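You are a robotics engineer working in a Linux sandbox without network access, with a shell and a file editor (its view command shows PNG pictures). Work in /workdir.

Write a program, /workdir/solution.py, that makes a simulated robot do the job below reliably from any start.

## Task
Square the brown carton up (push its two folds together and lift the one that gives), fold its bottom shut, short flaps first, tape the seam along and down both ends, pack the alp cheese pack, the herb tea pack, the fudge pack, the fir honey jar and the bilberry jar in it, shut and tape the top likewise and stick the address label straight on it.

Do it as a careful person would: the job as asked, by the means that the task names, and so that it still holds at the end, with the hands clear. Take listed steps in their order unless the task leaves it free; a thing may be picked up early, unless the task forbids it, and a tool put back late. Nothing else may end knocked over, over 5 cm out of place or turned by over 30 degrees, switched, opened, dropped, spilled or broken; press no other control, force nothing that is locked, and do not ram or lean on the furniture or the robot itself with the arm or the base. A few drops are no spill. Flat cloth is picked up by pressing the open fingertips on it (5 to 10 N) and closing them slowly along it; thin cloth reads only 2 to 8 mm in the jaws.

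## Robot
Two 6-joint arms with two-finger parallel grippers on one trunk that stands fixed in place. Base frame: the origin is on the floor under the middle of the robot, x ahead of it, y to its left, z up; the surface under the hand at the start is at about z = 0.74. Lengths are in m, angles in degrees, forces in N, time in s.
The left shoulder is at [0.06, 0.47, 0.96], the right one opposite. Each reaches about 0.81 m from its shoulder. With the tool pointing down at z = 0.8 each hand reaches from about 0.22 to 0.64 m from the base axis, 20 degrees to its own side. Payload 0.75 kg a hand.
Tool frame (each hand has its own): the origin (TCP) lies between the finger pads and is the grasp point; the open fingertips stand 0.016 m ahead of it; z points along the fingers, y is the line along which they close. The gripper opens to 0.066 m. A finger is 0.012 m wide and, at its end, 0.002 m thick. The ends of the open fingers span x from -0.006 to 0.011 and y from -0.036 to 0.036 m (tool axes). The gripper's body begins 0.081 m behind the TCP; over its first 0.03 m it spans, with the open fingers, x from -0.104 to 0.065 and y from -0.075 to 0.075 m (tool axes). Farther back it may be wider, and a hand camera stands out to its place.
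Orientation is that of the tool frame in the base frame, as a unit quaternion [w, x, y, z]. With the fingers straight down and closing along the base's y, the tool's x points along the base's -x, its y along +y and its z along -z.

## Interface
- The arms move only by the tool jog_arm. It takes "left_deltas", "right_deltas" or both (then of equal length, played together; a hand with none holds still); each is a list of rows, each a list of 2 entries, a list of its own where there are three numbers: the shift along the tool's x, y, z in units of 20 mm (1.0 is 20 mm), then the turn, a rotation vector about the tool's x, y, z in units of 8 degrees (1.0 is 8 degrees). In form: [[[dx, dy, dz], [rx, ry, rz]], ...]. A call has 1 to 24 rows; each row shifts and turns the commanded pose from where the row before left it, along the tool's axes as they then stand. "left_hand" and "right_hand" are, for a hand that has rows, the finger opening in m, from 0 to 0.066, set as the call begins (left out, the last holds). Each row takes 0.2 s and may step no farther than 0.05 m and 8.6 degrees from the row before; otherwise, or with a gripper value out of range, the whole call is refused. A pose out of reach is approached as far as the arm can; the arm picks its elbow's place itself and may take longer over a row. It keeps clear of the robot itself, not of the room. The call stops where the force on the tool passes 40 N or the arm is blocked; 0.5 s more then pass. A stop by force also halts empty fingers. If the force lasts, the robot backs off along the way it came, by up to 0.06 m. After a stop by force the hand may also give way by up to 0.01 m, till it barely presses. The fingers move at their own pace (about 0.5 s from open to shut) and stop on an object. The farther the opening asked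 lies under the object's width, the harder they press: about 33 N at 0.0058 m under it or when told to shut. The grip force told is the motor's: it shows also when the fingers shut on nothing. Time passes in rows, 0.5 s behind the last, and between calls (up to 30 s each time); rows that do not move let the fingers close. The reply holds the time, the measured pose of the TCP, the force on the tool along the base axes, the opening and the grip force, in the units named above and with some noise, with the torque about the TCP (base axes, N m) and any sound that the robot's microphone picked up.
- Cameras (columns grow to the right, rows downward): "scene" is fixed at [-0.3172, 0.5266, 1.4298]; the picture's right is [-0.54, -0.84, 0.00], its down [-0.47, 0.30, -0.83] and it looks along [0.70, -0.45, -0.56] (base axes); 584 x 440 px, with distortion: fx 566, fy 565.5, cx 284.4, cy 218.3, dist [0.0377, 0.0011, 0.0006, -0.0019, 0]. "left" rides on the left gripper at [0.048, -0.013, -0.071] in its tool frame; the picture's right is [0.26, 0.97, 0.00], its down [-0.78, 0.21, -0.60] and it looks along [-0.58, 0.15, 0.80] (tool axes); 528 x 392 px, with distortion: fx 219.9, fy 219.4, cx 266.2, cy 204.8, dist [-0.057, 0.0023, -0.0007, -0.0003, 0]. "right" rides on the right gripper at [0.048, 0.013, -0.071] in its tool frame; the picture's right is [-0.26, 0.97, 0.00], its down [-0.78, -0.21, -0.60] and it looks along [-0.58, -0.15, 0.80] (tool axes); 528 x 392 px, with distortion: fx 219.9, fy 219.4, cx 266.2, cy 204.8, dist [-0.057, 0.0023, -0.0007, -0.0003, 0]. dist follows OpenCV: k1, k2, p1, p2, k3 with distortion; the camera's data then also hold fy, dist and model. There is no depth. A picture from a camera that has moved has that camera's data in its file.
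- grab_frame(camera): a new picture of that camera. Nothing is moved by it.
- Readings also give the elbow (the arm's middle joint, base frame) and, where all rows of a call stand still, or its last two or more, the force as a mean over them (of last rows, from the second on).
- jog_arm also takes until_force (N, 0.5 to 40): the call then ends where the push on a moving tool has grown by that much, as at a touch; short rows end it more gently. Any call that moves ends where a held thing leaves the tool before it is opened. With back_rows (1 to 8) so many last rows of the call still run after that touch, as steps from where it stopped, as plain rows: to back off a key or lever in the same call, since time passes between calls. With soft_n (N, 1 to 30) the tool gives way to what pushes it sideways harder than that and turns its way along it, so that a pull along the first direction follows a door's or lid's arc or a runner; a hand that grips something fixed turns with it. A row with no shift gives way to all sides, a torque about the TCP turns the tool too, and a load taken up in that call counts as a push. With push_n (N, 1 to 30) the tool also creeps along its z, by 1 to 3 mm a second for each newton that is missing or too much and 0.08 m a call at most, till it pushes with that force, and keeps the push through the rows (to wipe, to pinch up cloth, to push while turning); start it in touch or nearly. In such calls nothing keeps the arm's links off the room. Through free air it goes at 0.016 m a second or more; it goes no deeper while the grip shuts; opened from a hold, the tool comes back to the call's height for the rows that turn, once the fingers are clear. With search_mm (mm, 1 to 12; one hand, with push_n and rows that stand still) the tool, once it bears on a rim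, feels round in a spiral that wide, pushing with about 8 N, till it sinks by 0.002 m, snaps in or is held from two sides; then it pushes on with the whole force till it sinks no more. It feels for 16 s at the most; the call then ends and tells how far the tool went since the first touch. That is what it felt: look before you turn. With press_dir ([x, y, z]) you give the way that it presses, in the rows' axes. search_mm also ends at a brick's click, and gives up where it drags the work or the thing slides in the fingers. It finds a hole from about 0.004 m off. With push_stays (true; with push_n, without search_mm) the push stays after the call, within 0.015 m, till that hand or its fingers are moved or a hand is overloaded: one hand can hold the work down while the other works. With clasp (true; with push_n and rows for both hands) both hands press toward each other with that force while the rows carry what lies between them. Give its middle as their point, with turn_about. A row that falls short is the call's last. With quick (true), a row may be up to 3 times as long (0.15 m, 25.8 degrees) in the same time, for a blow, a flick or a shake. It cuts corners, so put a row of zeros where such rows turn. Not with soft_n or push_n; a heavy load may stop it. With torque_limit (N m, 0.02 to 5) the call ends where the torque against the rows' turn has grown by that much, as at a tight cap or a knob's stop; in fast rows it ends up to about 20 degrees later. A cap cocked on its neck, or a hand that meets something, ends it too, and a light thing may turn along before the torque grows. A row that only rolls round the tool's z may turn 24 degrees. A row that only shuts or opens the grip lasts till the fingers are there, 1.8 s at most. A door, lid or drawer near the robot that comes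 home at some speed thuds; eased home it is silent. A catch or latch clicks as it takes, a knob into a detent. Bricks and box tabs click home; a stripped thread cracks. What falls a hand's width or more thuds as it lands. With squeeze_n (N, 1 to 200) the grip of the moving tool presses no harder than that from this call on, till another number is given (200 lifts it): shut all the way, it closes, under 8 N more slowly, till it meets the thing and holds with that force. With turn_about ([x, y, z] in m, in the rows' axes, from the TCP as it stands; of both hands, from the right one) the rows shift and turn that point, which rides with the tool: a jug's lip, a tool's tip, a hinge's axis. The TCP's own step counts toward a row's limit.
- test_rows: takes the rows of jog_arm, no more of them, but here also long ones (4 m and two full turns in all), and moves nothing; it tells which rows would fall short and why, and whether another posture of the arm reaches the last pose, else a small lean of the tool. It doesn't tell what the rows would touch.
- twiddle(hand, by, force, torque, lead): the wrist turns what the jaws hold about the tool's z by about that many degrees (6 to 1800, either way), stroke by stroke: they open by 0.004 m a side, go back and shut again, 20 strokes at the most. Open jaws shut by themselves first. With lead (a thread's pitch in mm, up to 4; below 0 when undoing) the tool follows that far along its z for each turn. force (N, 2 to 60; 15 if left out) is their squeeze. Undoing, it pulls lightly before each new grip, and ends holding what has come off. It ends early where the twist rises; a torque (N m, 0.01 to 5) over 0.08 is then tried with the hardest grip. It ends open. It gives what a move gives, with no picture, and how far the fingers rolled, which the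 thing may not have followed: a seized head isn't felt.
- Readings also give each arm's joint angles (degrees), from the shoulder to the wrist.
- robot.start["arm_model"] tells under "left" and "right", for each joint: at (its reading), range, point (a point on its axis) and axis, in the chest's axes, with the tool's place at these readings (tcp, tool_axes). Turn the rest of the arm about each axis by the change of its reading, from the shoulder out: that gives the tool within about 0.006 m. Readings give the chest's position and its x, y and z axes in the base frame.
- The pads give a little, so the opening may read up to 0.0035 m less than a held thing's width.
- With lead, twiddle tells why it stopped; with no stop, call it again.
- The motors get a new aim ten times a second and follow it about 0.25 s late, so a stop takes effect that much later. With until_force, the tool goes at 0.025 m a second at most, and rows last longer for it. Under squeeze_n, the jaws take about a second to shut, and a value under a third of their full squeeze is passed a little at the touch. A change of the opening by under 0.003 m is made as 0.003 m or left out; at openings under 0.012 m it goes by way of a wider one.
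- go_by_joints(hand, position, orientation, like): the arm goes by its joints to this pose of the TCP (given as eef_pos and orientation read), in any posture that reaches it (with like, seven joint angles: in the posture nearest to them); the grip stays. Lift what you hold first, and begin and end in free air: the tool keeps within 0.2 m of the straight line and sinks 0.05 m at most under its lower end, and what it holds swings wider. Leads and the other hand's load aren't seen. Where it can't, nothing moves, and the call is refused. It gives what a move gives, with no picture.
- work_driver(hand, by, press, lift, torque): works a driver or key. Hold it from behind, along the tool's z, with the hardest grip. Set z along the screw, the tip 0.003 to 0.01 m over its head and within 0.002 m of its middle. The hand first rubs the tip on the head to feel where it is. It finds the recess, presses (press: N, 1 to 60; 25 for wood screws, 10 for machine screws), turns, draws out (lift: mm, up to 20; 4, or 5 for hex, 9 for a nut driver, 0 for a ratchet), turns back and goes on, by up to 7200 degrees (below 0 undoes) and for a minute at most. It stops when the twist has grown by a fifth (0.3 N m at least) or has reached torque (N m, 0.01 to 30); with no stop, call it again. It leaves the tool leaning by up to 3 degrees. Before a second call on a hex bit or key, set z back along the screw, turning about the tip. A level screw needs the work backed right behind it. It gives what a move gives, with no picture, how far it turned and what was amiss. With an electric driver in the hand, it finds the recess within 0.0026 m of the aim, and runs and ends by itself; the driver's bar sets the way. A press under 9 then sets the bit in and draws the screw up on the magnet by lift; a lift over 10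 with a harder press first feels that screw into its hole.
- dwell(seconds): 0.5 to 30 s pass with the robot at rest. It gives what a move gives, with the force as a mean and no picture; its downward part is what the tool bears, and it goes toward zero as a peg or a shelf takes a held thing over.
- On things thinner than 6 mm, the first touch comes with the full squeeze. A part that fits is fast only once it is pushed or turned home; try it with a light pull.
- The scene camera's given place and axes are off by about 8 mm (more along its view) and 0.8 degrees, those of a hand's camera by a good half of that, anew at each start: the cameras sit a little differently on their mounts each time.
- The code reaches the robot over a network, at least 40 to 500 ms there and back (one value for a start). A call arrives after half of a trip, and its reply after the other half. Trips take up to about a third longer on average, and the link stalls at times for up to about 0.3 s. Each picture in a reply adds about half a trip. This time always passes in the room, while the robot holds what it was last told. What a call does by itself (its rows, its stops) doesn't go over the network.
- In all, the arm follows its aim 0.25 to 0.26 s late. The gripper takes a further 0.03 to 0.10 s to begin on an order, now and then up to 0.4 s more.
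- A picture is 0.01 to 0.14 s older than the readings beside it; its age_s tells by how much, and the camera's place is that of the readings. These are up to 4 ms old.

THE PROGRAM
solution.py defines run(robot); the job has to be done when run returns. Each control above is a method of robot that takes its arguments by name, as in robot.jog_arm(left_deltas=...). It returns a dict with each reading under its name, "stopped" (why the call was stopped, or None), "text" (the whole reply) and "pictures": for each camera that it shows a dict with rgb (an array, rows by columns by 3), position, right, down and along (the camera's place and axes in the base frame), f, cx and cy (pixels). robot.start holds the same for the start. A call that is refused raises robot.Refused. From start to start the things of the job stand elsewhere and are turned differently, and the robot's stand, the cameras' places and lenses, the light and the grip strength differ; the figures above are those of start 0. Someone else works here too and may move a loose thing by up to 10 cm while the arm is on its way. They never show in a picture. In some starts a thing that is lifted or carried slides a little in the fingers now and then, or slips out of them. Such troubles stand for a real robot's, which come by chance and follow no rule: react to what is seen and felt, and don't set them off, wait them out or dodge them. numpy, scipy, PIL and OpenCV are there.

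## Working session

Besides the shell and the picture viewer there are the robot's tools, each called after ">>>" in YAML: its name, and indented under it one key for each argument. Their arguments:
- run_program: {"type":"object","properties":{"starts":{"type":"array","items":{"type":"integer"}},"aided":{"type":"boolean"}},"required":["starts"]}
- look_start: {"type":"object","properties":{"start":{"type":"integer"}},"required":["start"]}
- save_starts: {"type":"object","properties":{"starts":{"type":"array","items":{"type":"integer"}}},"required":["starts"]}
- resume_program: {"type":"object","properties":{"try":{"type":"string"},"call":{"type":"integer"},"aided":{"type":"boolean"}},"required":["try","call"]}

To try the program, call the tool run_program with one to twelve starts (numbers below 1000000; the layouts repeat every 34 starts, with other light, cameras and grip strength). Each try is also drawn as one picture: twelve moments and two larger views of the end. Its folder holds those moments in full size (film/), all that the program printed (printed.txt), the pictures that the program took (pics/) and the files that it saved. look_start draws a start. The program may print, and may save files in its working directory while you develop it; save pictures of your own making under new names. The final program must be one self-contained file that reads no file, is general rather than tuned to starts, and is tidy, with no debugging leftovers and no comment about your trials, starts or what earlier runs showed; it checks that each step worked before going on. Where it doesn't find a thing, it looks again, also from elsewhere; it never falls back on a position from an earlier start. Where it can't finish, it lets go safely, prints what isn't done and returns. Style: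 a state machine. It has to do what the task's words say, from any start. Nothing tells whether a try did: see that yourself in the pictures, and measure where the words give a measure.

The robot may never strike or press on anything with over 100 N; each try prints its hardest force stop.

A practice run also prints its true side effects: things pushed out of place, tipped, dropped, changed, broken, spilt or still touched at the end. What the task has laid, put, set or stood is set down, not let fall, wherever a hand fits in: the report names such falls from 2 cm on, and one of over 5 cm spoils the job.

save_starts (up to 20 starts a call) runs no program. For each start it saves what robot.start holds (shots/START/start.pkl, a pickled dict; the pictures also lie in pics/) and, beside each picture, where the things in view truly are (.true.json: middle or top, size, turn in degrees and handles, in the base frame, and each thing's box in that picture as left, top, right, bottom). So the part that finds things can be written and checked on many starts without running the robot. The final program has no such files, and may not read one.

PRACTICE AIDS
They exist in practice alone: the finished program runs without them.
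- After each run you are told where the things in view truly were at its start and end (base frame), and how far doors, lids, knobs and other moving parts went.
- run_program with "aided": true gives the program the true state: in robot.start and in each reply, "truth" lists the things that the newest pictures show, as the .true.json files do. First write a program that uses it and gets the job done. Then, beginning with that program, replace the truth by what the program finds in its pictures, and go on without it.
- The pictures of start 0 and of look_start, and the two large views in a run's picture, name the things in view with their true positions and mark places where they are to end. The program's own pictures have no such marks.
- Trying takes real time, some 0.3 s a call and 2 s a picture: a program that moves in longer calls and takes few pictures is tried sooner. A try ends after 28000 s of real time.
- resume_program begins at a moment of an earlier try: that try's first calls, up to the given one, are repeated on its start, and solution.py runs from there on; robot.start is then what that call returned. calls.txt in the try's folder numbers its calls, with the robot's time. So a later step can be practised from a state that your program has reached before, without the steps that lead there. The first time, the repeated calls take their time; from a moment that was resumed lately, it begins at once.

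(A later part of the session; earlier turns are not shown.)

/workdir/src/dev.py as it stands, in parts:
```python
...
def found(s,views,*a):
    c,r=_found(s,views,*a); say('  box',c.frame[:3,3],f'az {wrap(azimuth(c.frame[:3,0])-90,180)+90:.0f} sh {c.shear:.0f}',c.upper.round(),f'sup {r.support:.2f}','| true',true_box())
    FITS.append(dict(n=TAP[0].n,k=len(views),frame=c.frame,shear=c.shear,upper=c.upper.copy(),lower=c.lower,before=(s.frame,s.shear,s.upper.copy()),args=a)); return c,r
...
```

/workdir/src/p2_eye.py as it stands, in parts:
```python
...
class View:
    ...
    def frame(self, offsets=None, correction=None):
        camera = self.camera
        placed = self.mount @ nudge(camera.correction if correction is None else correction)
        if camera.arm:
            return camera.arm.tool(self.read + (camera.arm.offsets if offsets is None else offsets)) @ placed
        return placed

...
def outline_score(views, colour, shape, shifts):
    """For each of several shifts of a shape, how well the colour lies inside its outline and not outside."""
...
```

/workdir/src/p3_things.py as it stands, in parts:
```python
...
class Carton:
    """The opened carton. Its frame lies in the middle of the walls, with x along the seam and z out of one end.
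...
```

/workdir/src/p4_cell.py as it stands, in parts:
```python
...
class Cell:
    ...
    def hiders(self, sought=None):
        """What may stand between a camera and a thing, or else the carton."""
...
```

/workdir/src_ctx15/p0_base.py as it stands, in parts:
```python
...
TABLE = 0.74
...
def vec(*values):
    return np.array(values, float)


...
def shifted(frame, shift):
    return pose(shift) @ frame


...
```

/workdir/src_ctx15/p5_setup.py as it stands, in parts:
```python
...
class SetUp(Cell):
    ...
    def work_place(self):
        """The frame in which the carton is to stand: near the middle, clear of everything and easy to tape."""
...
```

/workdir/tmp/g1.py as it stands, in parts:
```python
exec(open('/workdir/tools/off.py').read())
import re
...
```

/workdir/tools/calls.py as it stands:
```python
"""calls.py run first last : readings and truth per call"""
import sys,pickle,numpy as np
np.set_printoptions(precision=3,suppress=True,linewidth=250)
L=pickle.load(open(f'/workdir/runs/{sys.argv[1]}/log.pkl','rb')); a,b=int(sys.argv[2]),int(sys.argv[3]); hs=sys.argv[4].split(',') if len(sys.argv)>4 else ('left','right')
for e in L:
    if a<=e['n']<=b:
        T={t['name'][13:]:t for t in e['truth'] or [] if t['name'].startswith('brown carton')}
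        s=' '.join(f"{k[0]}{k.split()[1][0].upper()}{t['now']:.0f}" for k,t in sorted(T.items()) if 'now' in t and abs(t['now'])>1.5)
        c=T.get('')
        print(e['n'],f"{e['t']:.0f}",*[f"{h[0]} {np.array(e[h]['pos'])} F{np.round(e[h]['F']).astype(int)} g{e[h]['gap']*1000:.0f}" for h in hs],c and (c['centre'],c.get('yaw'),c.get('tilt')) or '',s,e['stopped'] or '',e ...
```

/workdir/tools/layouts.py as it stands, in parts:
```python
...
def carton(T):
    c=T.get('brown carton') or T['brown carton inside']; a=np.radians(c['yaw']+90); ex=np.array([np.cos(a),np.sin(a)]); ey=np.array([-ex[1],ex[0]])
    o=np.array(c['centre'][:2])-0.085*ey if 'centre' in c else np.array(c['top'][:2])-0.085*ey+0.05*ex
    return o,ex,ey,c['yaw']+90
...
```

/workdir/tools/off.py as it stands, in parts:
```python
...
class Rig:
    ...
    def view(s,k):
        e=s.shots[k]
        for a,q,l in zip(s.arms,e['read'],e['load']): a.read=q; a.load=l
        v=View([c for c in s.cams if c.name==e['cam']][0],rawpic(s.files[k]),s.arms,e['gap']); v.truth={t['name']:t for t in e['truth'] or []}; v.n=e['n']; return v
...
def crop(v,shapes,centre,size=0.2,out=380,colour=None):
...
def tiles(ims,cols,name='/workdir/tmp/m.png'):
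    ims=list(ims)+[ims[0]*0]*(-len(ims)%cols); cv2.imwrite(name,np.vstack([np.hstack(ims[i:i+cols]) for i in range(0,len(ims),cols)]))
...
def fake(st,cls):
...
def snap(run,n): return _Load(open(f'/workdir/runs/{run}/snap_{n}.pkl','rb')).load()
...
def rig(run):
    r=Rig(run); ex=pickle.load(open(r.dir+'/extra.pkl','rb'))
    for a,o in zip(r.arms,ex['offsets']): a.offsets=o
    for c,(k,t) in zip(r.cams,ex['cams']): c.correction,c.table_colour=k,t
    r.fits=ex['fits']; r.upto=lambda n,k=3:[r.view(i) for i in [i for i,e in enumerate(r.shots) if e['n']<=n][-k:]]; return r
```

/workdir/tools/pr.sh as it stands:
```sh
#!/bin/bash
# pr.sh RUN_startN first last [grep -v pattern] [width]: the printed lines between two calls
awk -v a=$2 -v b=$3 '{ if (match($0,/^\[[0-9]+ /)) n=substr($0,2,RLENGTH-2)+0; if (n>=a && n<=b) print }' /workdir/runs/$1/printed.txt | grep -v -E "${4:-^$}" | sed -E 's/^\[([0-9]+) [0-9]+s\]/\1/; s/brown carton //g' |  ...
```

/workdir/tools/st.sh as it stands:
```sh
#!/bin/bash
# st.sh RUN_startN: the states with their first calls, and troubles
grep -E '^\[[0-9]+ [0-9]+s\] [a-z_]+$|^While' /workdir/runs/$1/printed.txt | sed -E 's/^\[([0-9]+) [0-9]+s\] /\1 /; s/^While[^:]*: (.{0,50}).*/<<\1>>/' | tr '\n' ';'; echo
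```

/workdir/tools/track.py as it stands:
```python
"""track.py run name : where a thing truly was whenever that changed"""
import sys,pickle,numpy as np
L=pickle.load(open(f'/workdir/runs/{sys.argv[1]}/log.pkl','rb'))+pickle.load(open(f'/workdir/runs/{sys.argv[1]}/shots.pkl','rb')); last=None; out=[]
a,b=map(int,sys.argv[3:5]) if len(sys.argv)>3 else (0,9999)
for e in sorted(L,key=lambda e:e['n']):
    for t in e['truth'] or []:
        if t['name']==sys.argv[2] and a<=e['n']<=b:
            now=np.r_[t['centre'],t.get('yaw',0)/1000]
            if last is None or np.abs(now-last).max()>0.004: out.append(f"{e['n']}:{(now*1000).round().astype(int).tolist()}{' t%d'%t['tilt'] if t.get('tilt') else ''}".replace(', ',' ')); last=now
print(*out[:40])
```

```bash
cd /workdir; bash tools/pr.sh 073_start19 108 205 'dict_v|flaps|ahead|press|lag|confirm carton' 120 | sed -E 's/ up .*//' | uniq; python3 tools/calls.py 073_start19 183 188 | cut -c1-140; python3 tools/calls.py 073_start5 289 294 right| cut -c1-250;  python3 tools/calls.py 073_start20 716 729 right| cut -c1-100; python3 tools/track.py 073_start5 'red tape gun' 0 300;  python3 tools/track.py 073_start20 'red tape gun' 716 830; grep -h 'taping costs' runs/073*/printed.txt | awk '{printf "%s/%s ",$5,$6}'
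```

```text
117 box [0.413 -0.091 0.882] az 145 sh 95 [-0 3 4 -0] sup 0.58 | true [0.384 -0.08 0.881] az 144
117 box [0.413 -0.09 0.882] az 145 sh 95 [-0 2 3 -0] sup 0.58 | true [0.384 -0.08 0.881] az 144
117 box [0.414 -0.091 0.882] az 145 sh 96 [-0 3 5 -0] sup 0.57 | true [0.384 -0.08 0.881] az 144
121 box [0.414 -0.091 0.882] az 145 sh 96 [-0 4 5 -0] sup 0.56 | true [0.383 -0.076 0.881] az 144
121 box [0.414 -0.091 0.882] az 145 sh 96 [-0 3 5 -0] sup 0.55 | true [0.383 -0.076 0.881] az 144
121 box [0.414 -0.091 0.882] az 145 sh 96 [-4 5 -6 -0] sup 0.55 | true [0.383 -0.076 0.881] az 144
121 box [0.413 -0.091 0.882] az 145 sh 96 [-4 4 -6 -0] sup 0.54 | true [0.383 -0.076 0.881] az 144
132 held [0.352 -0.046 0.881] az 144
138 box [0.414 -0.081 0.882] az 145 sh 88 [84 1 85 -1] sup 0.42 | true [0.346 -0.042 0.881] az 145
138 box [0.353 -0.04 0.882] az 146 sh 87 [87 3 81 -1] sup 0.81 | true [0.346 -0.042 0.881] az 145
138 box [0.352 -0.04 0.882] az 146 sh 87 [12 0 2 -1] sup 0.84 | true [0.346 -0.042 0.881] az 145
148 held [0.34 -0.038 0.882] az 150
154 box [0.346 -0.037 0.882] az 150 sh 88 [87 -1 94 -1] sup 0.81 | true [0.341 -0.04 0.881] az 149
154 box [0.348 -0.037 0.882] az 150 sh 88 [90 -0 90 -1] sup 0.81 | true [0.341 -0.04 0.881] az 149
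158 box [0.346 -0.037 0.882] az 151 sh 88 [93 -1 94 -1] sup 0.79 | true [0.341 -0.04 0.881] az 149
158 box [0.347 -0.037 0.882] az 150 sh 88 [93 -0 94 -1] sup 0.81 | true [0.341 -0.04 0.881] az 149
166 held [0.342 -0.039 0.882] az 147
172 box [0.345 -0.032 0.882] az 148 sh 84 [92 51 95 52] sup 0.81 | true [0.343 -0.04 0.881] az 147
172 box [0.345 -0.031 0.882] az 148 sh 84 [92 51 95 52] sup 0.82 | true [0.343 -0.04 0.881] az 147
172 place_for_taping
176 box [0.345 -0.032 0.882] az 148 sh 84 [89 51 89 51] sup 0.82 | true [0.343 -0.04 0.881] az 147
176 box [0.345 -0.031 0.882] az 148 sh 83 [90 87 90 90] sup 0.78 | true [0.343 -0.04 0.881] az 147
176 taping costs 21.49 0.0
185 slack -0.0041 [0.341 -0.04 0.882] az 153
192 box [0.412 -0.094 0.882] az 149 sh 87 [89 51 89 51] sup 0.89 | true [0.403 -0.096 0.881] az 148
192 fetch_gun
195 thing tape gun False ([0.54, -0.19, 0.769], 24.0)
While trying to take
198 TROUBLE [('fetch_gun', 1958), ('find_gun', 1525), ('find_thing', 1316)]
202 fetch_gun
205 thing tape gun [0.704 -0.182 22.921] ([0.54, -0.19, 0.769], 24.0)
183 297 l [0.294 0.144 0.935] F[ 3 -4 -2] g66 r [ 0.4   -0.207  0.932] F[ 4  0 -1] g66 ([0.296, -0.113, 0.881], -33.0, 90) bB50 bW90 fB50 lB
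184 299 l [0.3   0.112 0.911] F[-2  3  1] g66 r [ 0.393 -0.175  0.91 ] F[ 0 -1  2] g66 ([0.296, -0.113, 0.881], -33.0, 90) bB50 bW90 fB50 lB
185 301 l [0.297 0.087 0.916] F[-15  20   4] g66 r [ 0.397 -0.16   0.912] F[  9 -18   0] g66 ([0.298, -0.116, 0.881], -27.0, 90) bB49 bW92 f
186 304 l [0.364 0.031 0.917] F[-13  19   9] g66 r [ 0.453 -0.221  0.912] F[  9 -17   3] g66 ([0.356, -0.173, 0.882], -30.0, 90) bB49 bW92 f
187 306 l [0.37  0.04  0.913] F[ 3 -3  0] g66 r [ 0.451 -0.221  0.909] F[ 0 -1  2] g66 ([0.354, -0.168, 0.881], -32.0, 90) bB49 bW92 fB49 lB
188 308 l [0.369 0.085 0.906] F[ 4 -3 -2] g66 r [ 0.458 -0.262  0.908] F[-4  0  0] g66 ([0.354, -0.168, 0.881], -32.0, 90) bB49 bW92 fB49 lB
289 547 r [ 0.356 -0.294  0.853] F[ 5  2 -1] g55 ([0.305, -0.122, 0.881], -23.0, 90) bB50 bW92 fB50 lB89 rW88  
293 550 r [ 0.356 -0.292  0.774] F[ 2  4 -4] g54 ([0.305, -0.122, 0.881], -23.0, 90) bB50 bW92 lB89 lW88 rB89 stopped in row 7 (right hand): the force on the tool passed its limit at 40 N (the readings are from after the stop); the commanded pose is 
294 552 r [ 0.356 -0.292  0.774] F[ 2  3 -4] g54 ([0.305, -0.122, 0.881], -23.0, 90) bB50 bW92 lB89 lW88 rB89  
716 1362 r [0.219 0.065 1.125] F[ 0  1 -6] g23 ([0.406, 0.063, 0.797], -23.0, 90) bB90 bT90 bW91 fT9
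717 1367 r [ 0.422 -0.332  1.055] F[ 4  2 -3] g23 ([0.406, 0.063, 0.797], -23.0, 90) bB90 bT90 bW91 
718 1372 r [ 0.416 -0.201  1.02 ] F[-4 -3 -6] g23 ([0.406, 0.063, 0.797], -23.0, 90) bB90 bT90 bW91 
719 1378 r [ 0.392 -0.197  0.839] F[-3 -2  4] g22 ([0.405, 0.066, 0.797], -22.0, 90) bB90 bT90 bW91 
720 1380 r [ 0.395 -0.196  0.84 ] F[-2 -2 -2] g22 ([0.405, 0.066, 0.797], -22.0, 90) bB90 bT90 bW91 
721 1382 r [ 0.393 -0.198  0.919] F[ 1  0 -7] g22 ([0.405, 0.066, 0.797], -22.0, 90) bB90 bT90 bW91 
722 1383 r [ 0.394 -0.198  0.92 ] F[ 1  0 -7] g22 ([0.405, 0.066, 0.797], -22.0, 90) bB90 bT90 bW91 
723 1384 r [ 0.394 -0.198  0.92 ] F[ 1  0 -7] g22 ([0.405, 0.066, 0.797], -22.0, 90) bB90 bT90 bW91 
724 1389 r [ 0.423 -0.329  1.058] F[ 2  0 -6] g22 ([0.405, 0.066, 0.797], -22.0, 90) bB90 bT90 bW91 
725 1395 r [ 0.417 -0.2    1.018] F[-4 -4 -6] g22 ([0.405, 0.066, 0.797], -22.0, 90) bB90 bT90 bW91 
726 1400 r [ 0.384 -0.2    0.821] F[ -3 -11  22] g22 ([0.405, 0.067, 0.797], -22.0, 90) bB90 bT90 bW
727 1403 r [ 0.369 -0.203  0.769] F[2 0 1] g20 ([0.392, 0.089, 0.797], -14.0, 90) bB90 bT90 bW91 fT9
728 1404 r [ 0.363 -0.207  0.762] F[1 0 1] g55 ([0.392, 0.089, 0.797], -14.0, 90) bB90 bT90 bW91 fT9
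729 1406 r [ 0.364 -0.206  0.852] F[-1  0 -3] g55 ([0.392, 0.089, 0.797], -14.0, 90) bB90 bT90 bW91 
1:[382 -243 769 5] 133:[400 -269 769 6]
716:[251 37 1077 -18] t91 717:[412 -378 1021 -127] t49 718:[459 -186 988 -2] t47 719:[435 -184 867 2] t24 721:[446 -177 896 8] t35 724:[415 -382 1022 -119] t48 725:[464 -180 984 6] t47 726:[432 -189 864 1] t29 727:[435 -181 776 6] t7 728:[434 -184 769 5]
0.33/0.0 0.36/0.0 0.45/0.01 0.14/0.01 0.0/0.0 1.16/0.01 1.53/0.0 0.47/0.04 0.2/0.2 21.49/0.0 65.35/0.34 3.66/0.0 1.17/0.01 4.43/0.0 1.0/0.01 0.73/0.0 0.0/0.0 0.02/0.0 0.21/0.01 2.32/0.0 1.91/0.0 0.41/0.0 3.05/0.0 0.72/0.01 0.14/0.0 0.0/0.0 0.11/0.01 0.11/0.01 0.08/0.01 0.05/0.01 
```

```bash
cd /workdir; bash tools/st.sh 073_start8 | cut -c1-900; python3 tools/track.py 073_start8 'brown carton' 560 700; bash tools/pr.sh 073_start8 596 650 'flaps' 170; python3 tools/calls.py 073_start8 604 622 | sed -E 's/ [a-z]B[0-9]+| [a-z]W[0-9]+//g' | cut -c1-190
```

```text
0 survey;36 gather;108 make_room;145 square;178 true_up;182 stand_up;201 fold_short_flaps;233 fold_long_flaps;251 place_for_taping;255 fetch_gun;268 tape;336 return_gun;342 check_tape;352 turn_over;376 align;399 splay;427 pick;438 put;458 pick;471 put;489 pick;500 put;519 pick;531 put;549 pick;560 put;577 fold_short_flaps;<<the carton does not show where it should be.>>;616 fold_short_flaps;648 fold_long_flaps;<<the left arm has no way to get there.>>;656 fold_long_flaps;<<the left arm has no way to get there.>>;664 fold_long_flaps;<<the left arm has no way to get there.>>;672 fold_long_flaps;<<the left arm has no way to get there.>>;680 give_up;682 end;
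560:[404 69 797 -26] t90 587:[409 63 797 -26] t90 588:[398 69 797 -26] t90 603:[415 59 797 -26] t90 604:[532 -4 797 -27] t90 639:[543 -10 797 -26] t90
596 box [0.359 -0.012 0.798] az 153 sh 91 [78 -45 77 -42] sup 0.84 | true [0.362 -0.011 0.797] az 154 up 1.00 bT-45 bW91 fT-44 lB90 lT-48 lW89 rT75 rW89
596 box [0.358 -0.014 0.798] az 153 sh 91 [-50 -45 74 -43] sup 0.91 | true [0.362 -0.011 0.797] az 154 up 1.00 bT-45 bW91 fT-44 lB90 lT-48 lW89 rT75 rW89
596 dict_values([(0, 0.35, 0, 90), (0, 0.1, 0.25, 270)]) 0.44
600 confirm carton [0 0.001] 0.86 229
606 held [0.494 -0.082 0.798] az 153 up 1.00 bB90 bW91 fB90 fT-44 lB90 lT-49 lW89 rT74 [array([-3., -0., -2]), array([3., -6., -5])]
612 box [0.352 -0.012 0.798] az 152 sh 90 [79 -44 80 -46] sup 0.15 | true [0.494 -0.083 0.797] az 153 up 1.00 bB90 bT-45 bW91 fT-44 lT-49 lW89 rT74 rW89
612 box [0.474 -0.122 0.798] az 160 sh 85 [80 -43 76 -51] sup 0.50 | true [0.494 -0.083 0.797] az 153 up 1.00 bB90 bT-45 bW91 fT-44 lT-49 lW89 rT74 rW89
612 box [0.475 -0.12 0.798] az 161 sh 84 [78 -42 76 -54] sup 0.47 | true [0.494 -0.083 0.797] az 153 up 1.00 bB90 bT-45 bW91 fT-44 lT-49 lW89 rT74 rW89
620 box [0.35 -0.009 0.798] az 152 sh 90 [79 -46 80 -43] sup 0.17 | true [0.494 -0.083 0.797] az 153 up 1.00 bB90 bT-45 bW91 fT-44 lB90 lT-49 lW89 rT74
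620 box [0.489 -0.089 0.798] az 156 sh 89 [81 -43 77 -46] sup 0.60 | true [0.494 -0.083 0.797] az 153 up 1.00 bB90 bT-45 bW91 fT-44 lB90 lT-49 lW89 rT74
620 box [0.491 -0.086 0.798] az 153 sh 91 [81 -43 77 -45] sup 0.78 | true [0.494 -0.083 0.797] az 153 up 1.00 bB90 bT-45 bW91 fT-44 lB90 lT-49 lW89 rT74
620 box [0.491 -0.086 0.798] az 153 sh 92 [-2 -43 76 -45] sup 0.79 | true [0.494 -0.083 0.797] az 153 up 1.00 bB90 bT-45 bW91 fT-44 lB90 lT-49 lW89 rT74
620 dict_values([(0.025, 0.65, 0, 180), (0.025, -0.1, 0.5, 270)]) 1.16
624 confirm carton [-0.001 0.001] 0.63 232
628 held [0.494 -0.083 0.798] az 153 up 1.00 bB90 bW91 lB90 lT-71 lW89 rB90 rT127 rW89 [array([-2., -2., -2]), array([-2., 7., 2])]
634 box [0.492 -0.083 0.798] az 153 sh 91 [77 -46 79 -43] sup 0.86 | true [0.494 -0.082 0.797] az 153 up 1.00 bT-45 bW91 fT-44 lB90 lT-49 lW89 rT77 rW89
634 box [0.492 -0.083 0.798] az 154 sh 91 [-50 -45 76 -43] sup 0.91 | true [0.494 -0.082 0.797] az 153 up 1.00 bT-45 bW91 fT-44 lB90 lT-49 lW89 rT77 rW89
634 dict_values([(0.025, 0.65, 0, 90), (0.025, -0.1, 0.5, 270)]) 1.27
638 confirm carton [-0 0] 0.82 208
642 held [0.507 -0.09 0.798] az 154 up 1.00 bB90 bW91 lB90 lT127 lW89 rB90 rT124 rW89 [array([5., -1., 13]), array([-0., 5., 0])]
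648 box [0.504 -0.09 0.798] az 154 sh 91 [76 -45 79 -43] sup 0.92 | true [0.506 -0.089 0.797] az 154 up 1.00 bT-45 bW91 fT-44 lB90 lT75 lW89 rT77 rW89
648 box [0.504 -0.09 0.798] az 154 sh 91 [70 -45 76 -43] sup 0.93 | true [0.506 -0.089 0.797] az 154 up 1.00 bT-45 bW91 fT-44 lB90 lT75 lW89 rT77 rW89
604 980 l [0.289 0.007 0.866] F[-2 -1  3] g0 r [ 0.424 -0.042  0.864] F[-4 -5  1] g0 ([0.532, -0.004, 0.797], -27.0, 90) bT-45 fT-44 lT-90  
605 986 l [0.272 0.019 0.835] F[-1  4  0] g0 r [ 0.445 -0.057  0.833] F[0 0 1] g0 ([0.532, -0.004, 0.797], -27.0, 90) fT-44 lT-49 rT74  
606 987 l [0.272 0.019 0.835] F[-2  3  0] g0 r [ 0.445 -0.057  0.833] F[ 0 -1  1] g0 ([0.532, -0.004, 0.797], -27.0, 90) fT-44 lT-49 rT74  
607 989 l [0.268 0.022 0.917] F[ 2 -6 -1] g0 r [ 0.447 -0.059  0.917] F[6 5 0] g0 ([0.532, -0.004, 0.797], -27.0, 90) bT-45 fT-44 lT-49 rT74  
608 991 l [0.261 0.026 0.972] F[ 0  0 -3] g0 r [ 0.456 -0.062  0.977] F[-5 -4 -2] g0 ([0.532, -0.004, 0.797], -27.0, 90) bT-45 fT-44 lT-49 rT74  
609 994 l [0.275 0.064 1.058] F[ 2 -6  1] g66 r [ 0.451 -0.131  1.044] F[ 3  1 -1] g66 ([0.532, -0.004, 0.797], -27.0, 90) bT-45 fT-44 lT-49 rT74  
613 997 l [0.274 0.064 1.058] F[ 0  2 -1] g66 r [ 0.451 -0.132  1.044] F[4 1 2] g66 ([0.532, -0.004, 0.797], -27.0, 90) bT-45 fT-44 lT-49 rT74  
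614 998 l [0.274 0.064 1.058] F[ 0  2 -1] g66 r [ 0.451 -0.132  1.044] F[-5 -3 -2] g66 ([0.532, -0.004, 0.797], -27.0, 90) bT-45 fT-44 lT-49 rT74  
615 999 l [0.274 0.064 1.058] F[0 2 0] g66 r [ 0.451 -0.132  1.044] F[-4 -2 -2] g66 ([0.532, -0.004, 0.797], -27.0, 90) bT-45 fT-44 lT-49 rT74  
616 1000 l [0.274 0.064 1.058] F[-1  1 -1] g66 r [ 0.451 -0.132  1.045] F[-5 -2 -2] g66 ([0.532, -0.004, 0.797], -27.0, 90) bT-45 fT-44 lT-49 rT74  
617 1004 l [0.263 0.063 1.07 ] F[-1  3 -1] g66 r [ 0.344 -0.131  1.076] F[4 3 2] g66 ([0.532, -0.004, 0.797], -27.0, 90) bT-45 fT-44 lT-49 rT74  
621 1012 l [ 0.336 -0.046  0.97 ] F[-2  5 -1] g0 r [ 0.615 -0.182  0.974] F[-7 -3 -2] g0 ([0.532, -0.004, 0.797], -27.0, 90) bT-45 fT-44 lT-49 rT74  
```

```bash
cd /workdir; cat > tmp/a.py <<'EOF'
exec(open('/workdir/tools/off.py').read())
r=rig('073_start19'); ims=[]; j=snap('073_start19',117); print(j.edge,j.work_place()[:3,3],j.gun.place,j.gun_home)
for n in 117,:
    f=[f for f in r.fits if f['n']<=n]; print(f[-3]['before'][0][:3,3],f[-3]['before'][1]); f=f[-1]; c=Carton(f['frame'],f['shear'],f['upper'],f['lower'])
    V=r.upto(n); ims+=[crop(v,[c.shape],c.frame[:3,3],0.25,400) for v in V]+[crop(v,[],c.frame[:3,3],0.25,400,'card') for v in V]
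    for dx,dy in (0,0),(-.015,.007),(-.03,.012):
        g=replace(c,frame=shifted(c.frame,(dx,dy,0)),shear=88,upper=np.zeros(4)); k,res=g.found(V,j.hiders(),0.015,6,4,6); print(k.frame[:3,3],k.shear,res.support,res.marks,outline_score(V,'card',k.shape,np.zeros((1,3))))
tiles(ims,3)
j=snap('073_start20',716); print(j.edge,j.carton.frame[:3,3],j.work_place()[:3,3],j.gun.place,j.gun_home,snap('073_start20',588).gun_home)
EOF
python3 tmp/a.py
```

```text
0.32999999999999985 [ 0.41  -0.09   0.882] [ 0.707 -0.225  0.717] [ 0.703 -0.228 -0.718]
[ 0.41  -0.09   0.882] 90.88592288902618
[ 0.412 -0.089  0.882] 94.08465056939723 0.6130434782608696 450 [61.593]
[ 0.399 -0.081  0.882] 83.73095971708109 0.6972477064220184 426 [79.351]
[ 0.392 -0.075  0.882] 77.93160165349778 0.9019607843137255 398 [82.896]
0.21999999999999992 [ 0.372 -0.015  0.798] [0.37  0.03  0.798] [ 0.609 -0.246 10.245] [ 0.56  -0.222  6.242] [ 0.56  -0.222  6.242]
```

View /workdir/tmp/m.png

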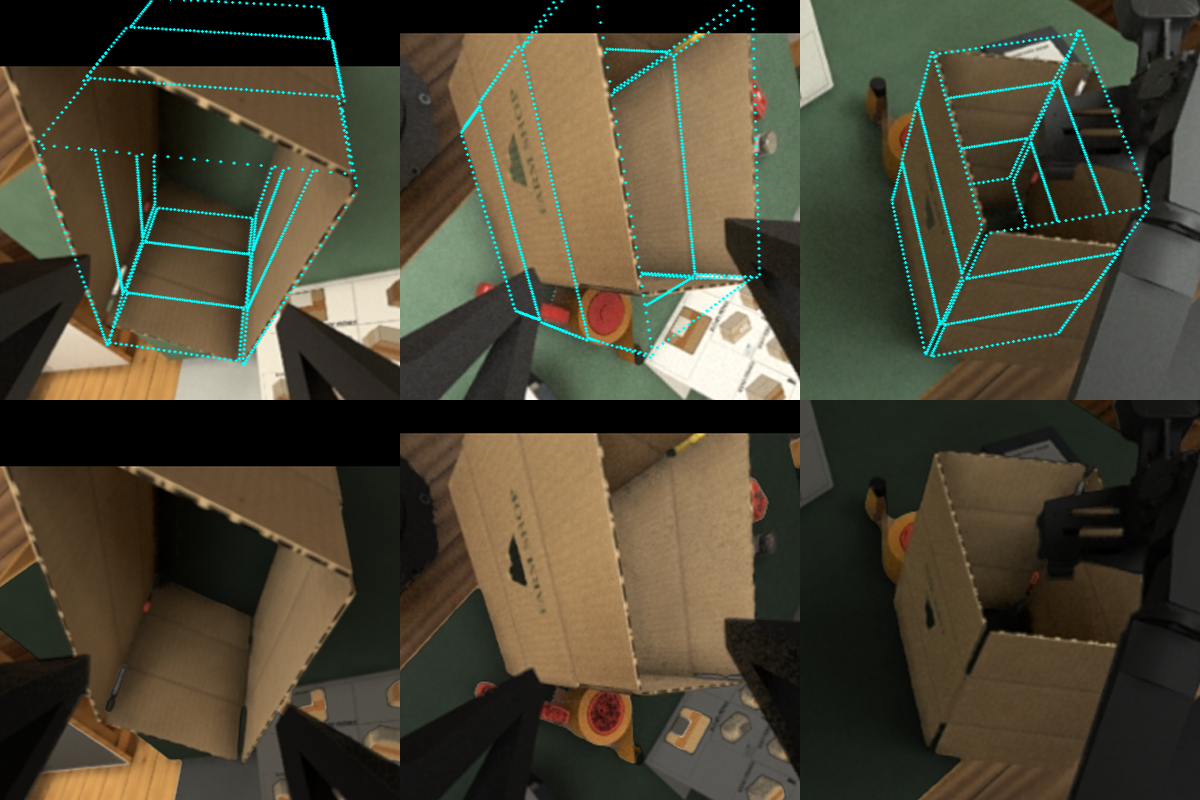

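```bash
cd /workdir; cat > tmp/a.py <<'EOF'
exec(open('/workdir/tools/off.py').read())
r=rig('073_start19'); ims=[]
V=[r.view(i) for i,e in enumerate(r.shots) if e['n'] in (174,175,176,189,190,191,192)]
for v in V[:3]+V[-3:]:
    lines=np.array([[(x,-0.5,TABLE),(0,1,0),(0.0001,0,0)] for x in (0.18,0.25,0.33)],float)
    ims.append(crop(v,[lines],vec(0.33,-0.03,0.76),0.25,400))
tiles(ims,3)
print([round(fake(s,Job).edge,2) for s in range(34)])
EOF
python3 tmp/a.py
```

```text
[np.float64(0.22), np.float64(0.22), np.float64(0.3), np.float64(0.27), np.float64(0.2), np.float64(0.21), np.float64(0.3), np.float64(0.2), np.float64(0.19), np.float64(0.21), np.float64(0.28), np.float64(0.24), np.float64(0.24), np.float64(0.19), np.float64(0.21), np.float64(0.24), np.float64(0.32), np.float64(0.27), np.float64(0.22), np.float64(0.33), np.float64(0.22), np.float64(0.23), np.float64(0.28), np.float64(0.24), np.float64(0.25), np.float64(0.22), np.float64(0.22), np.float64(0.28), np.float64(0.2), np.float64(0.26), np.float64(0.2), np.float64(0.28), np.float64(0.25), np.float64(0.23)]
```

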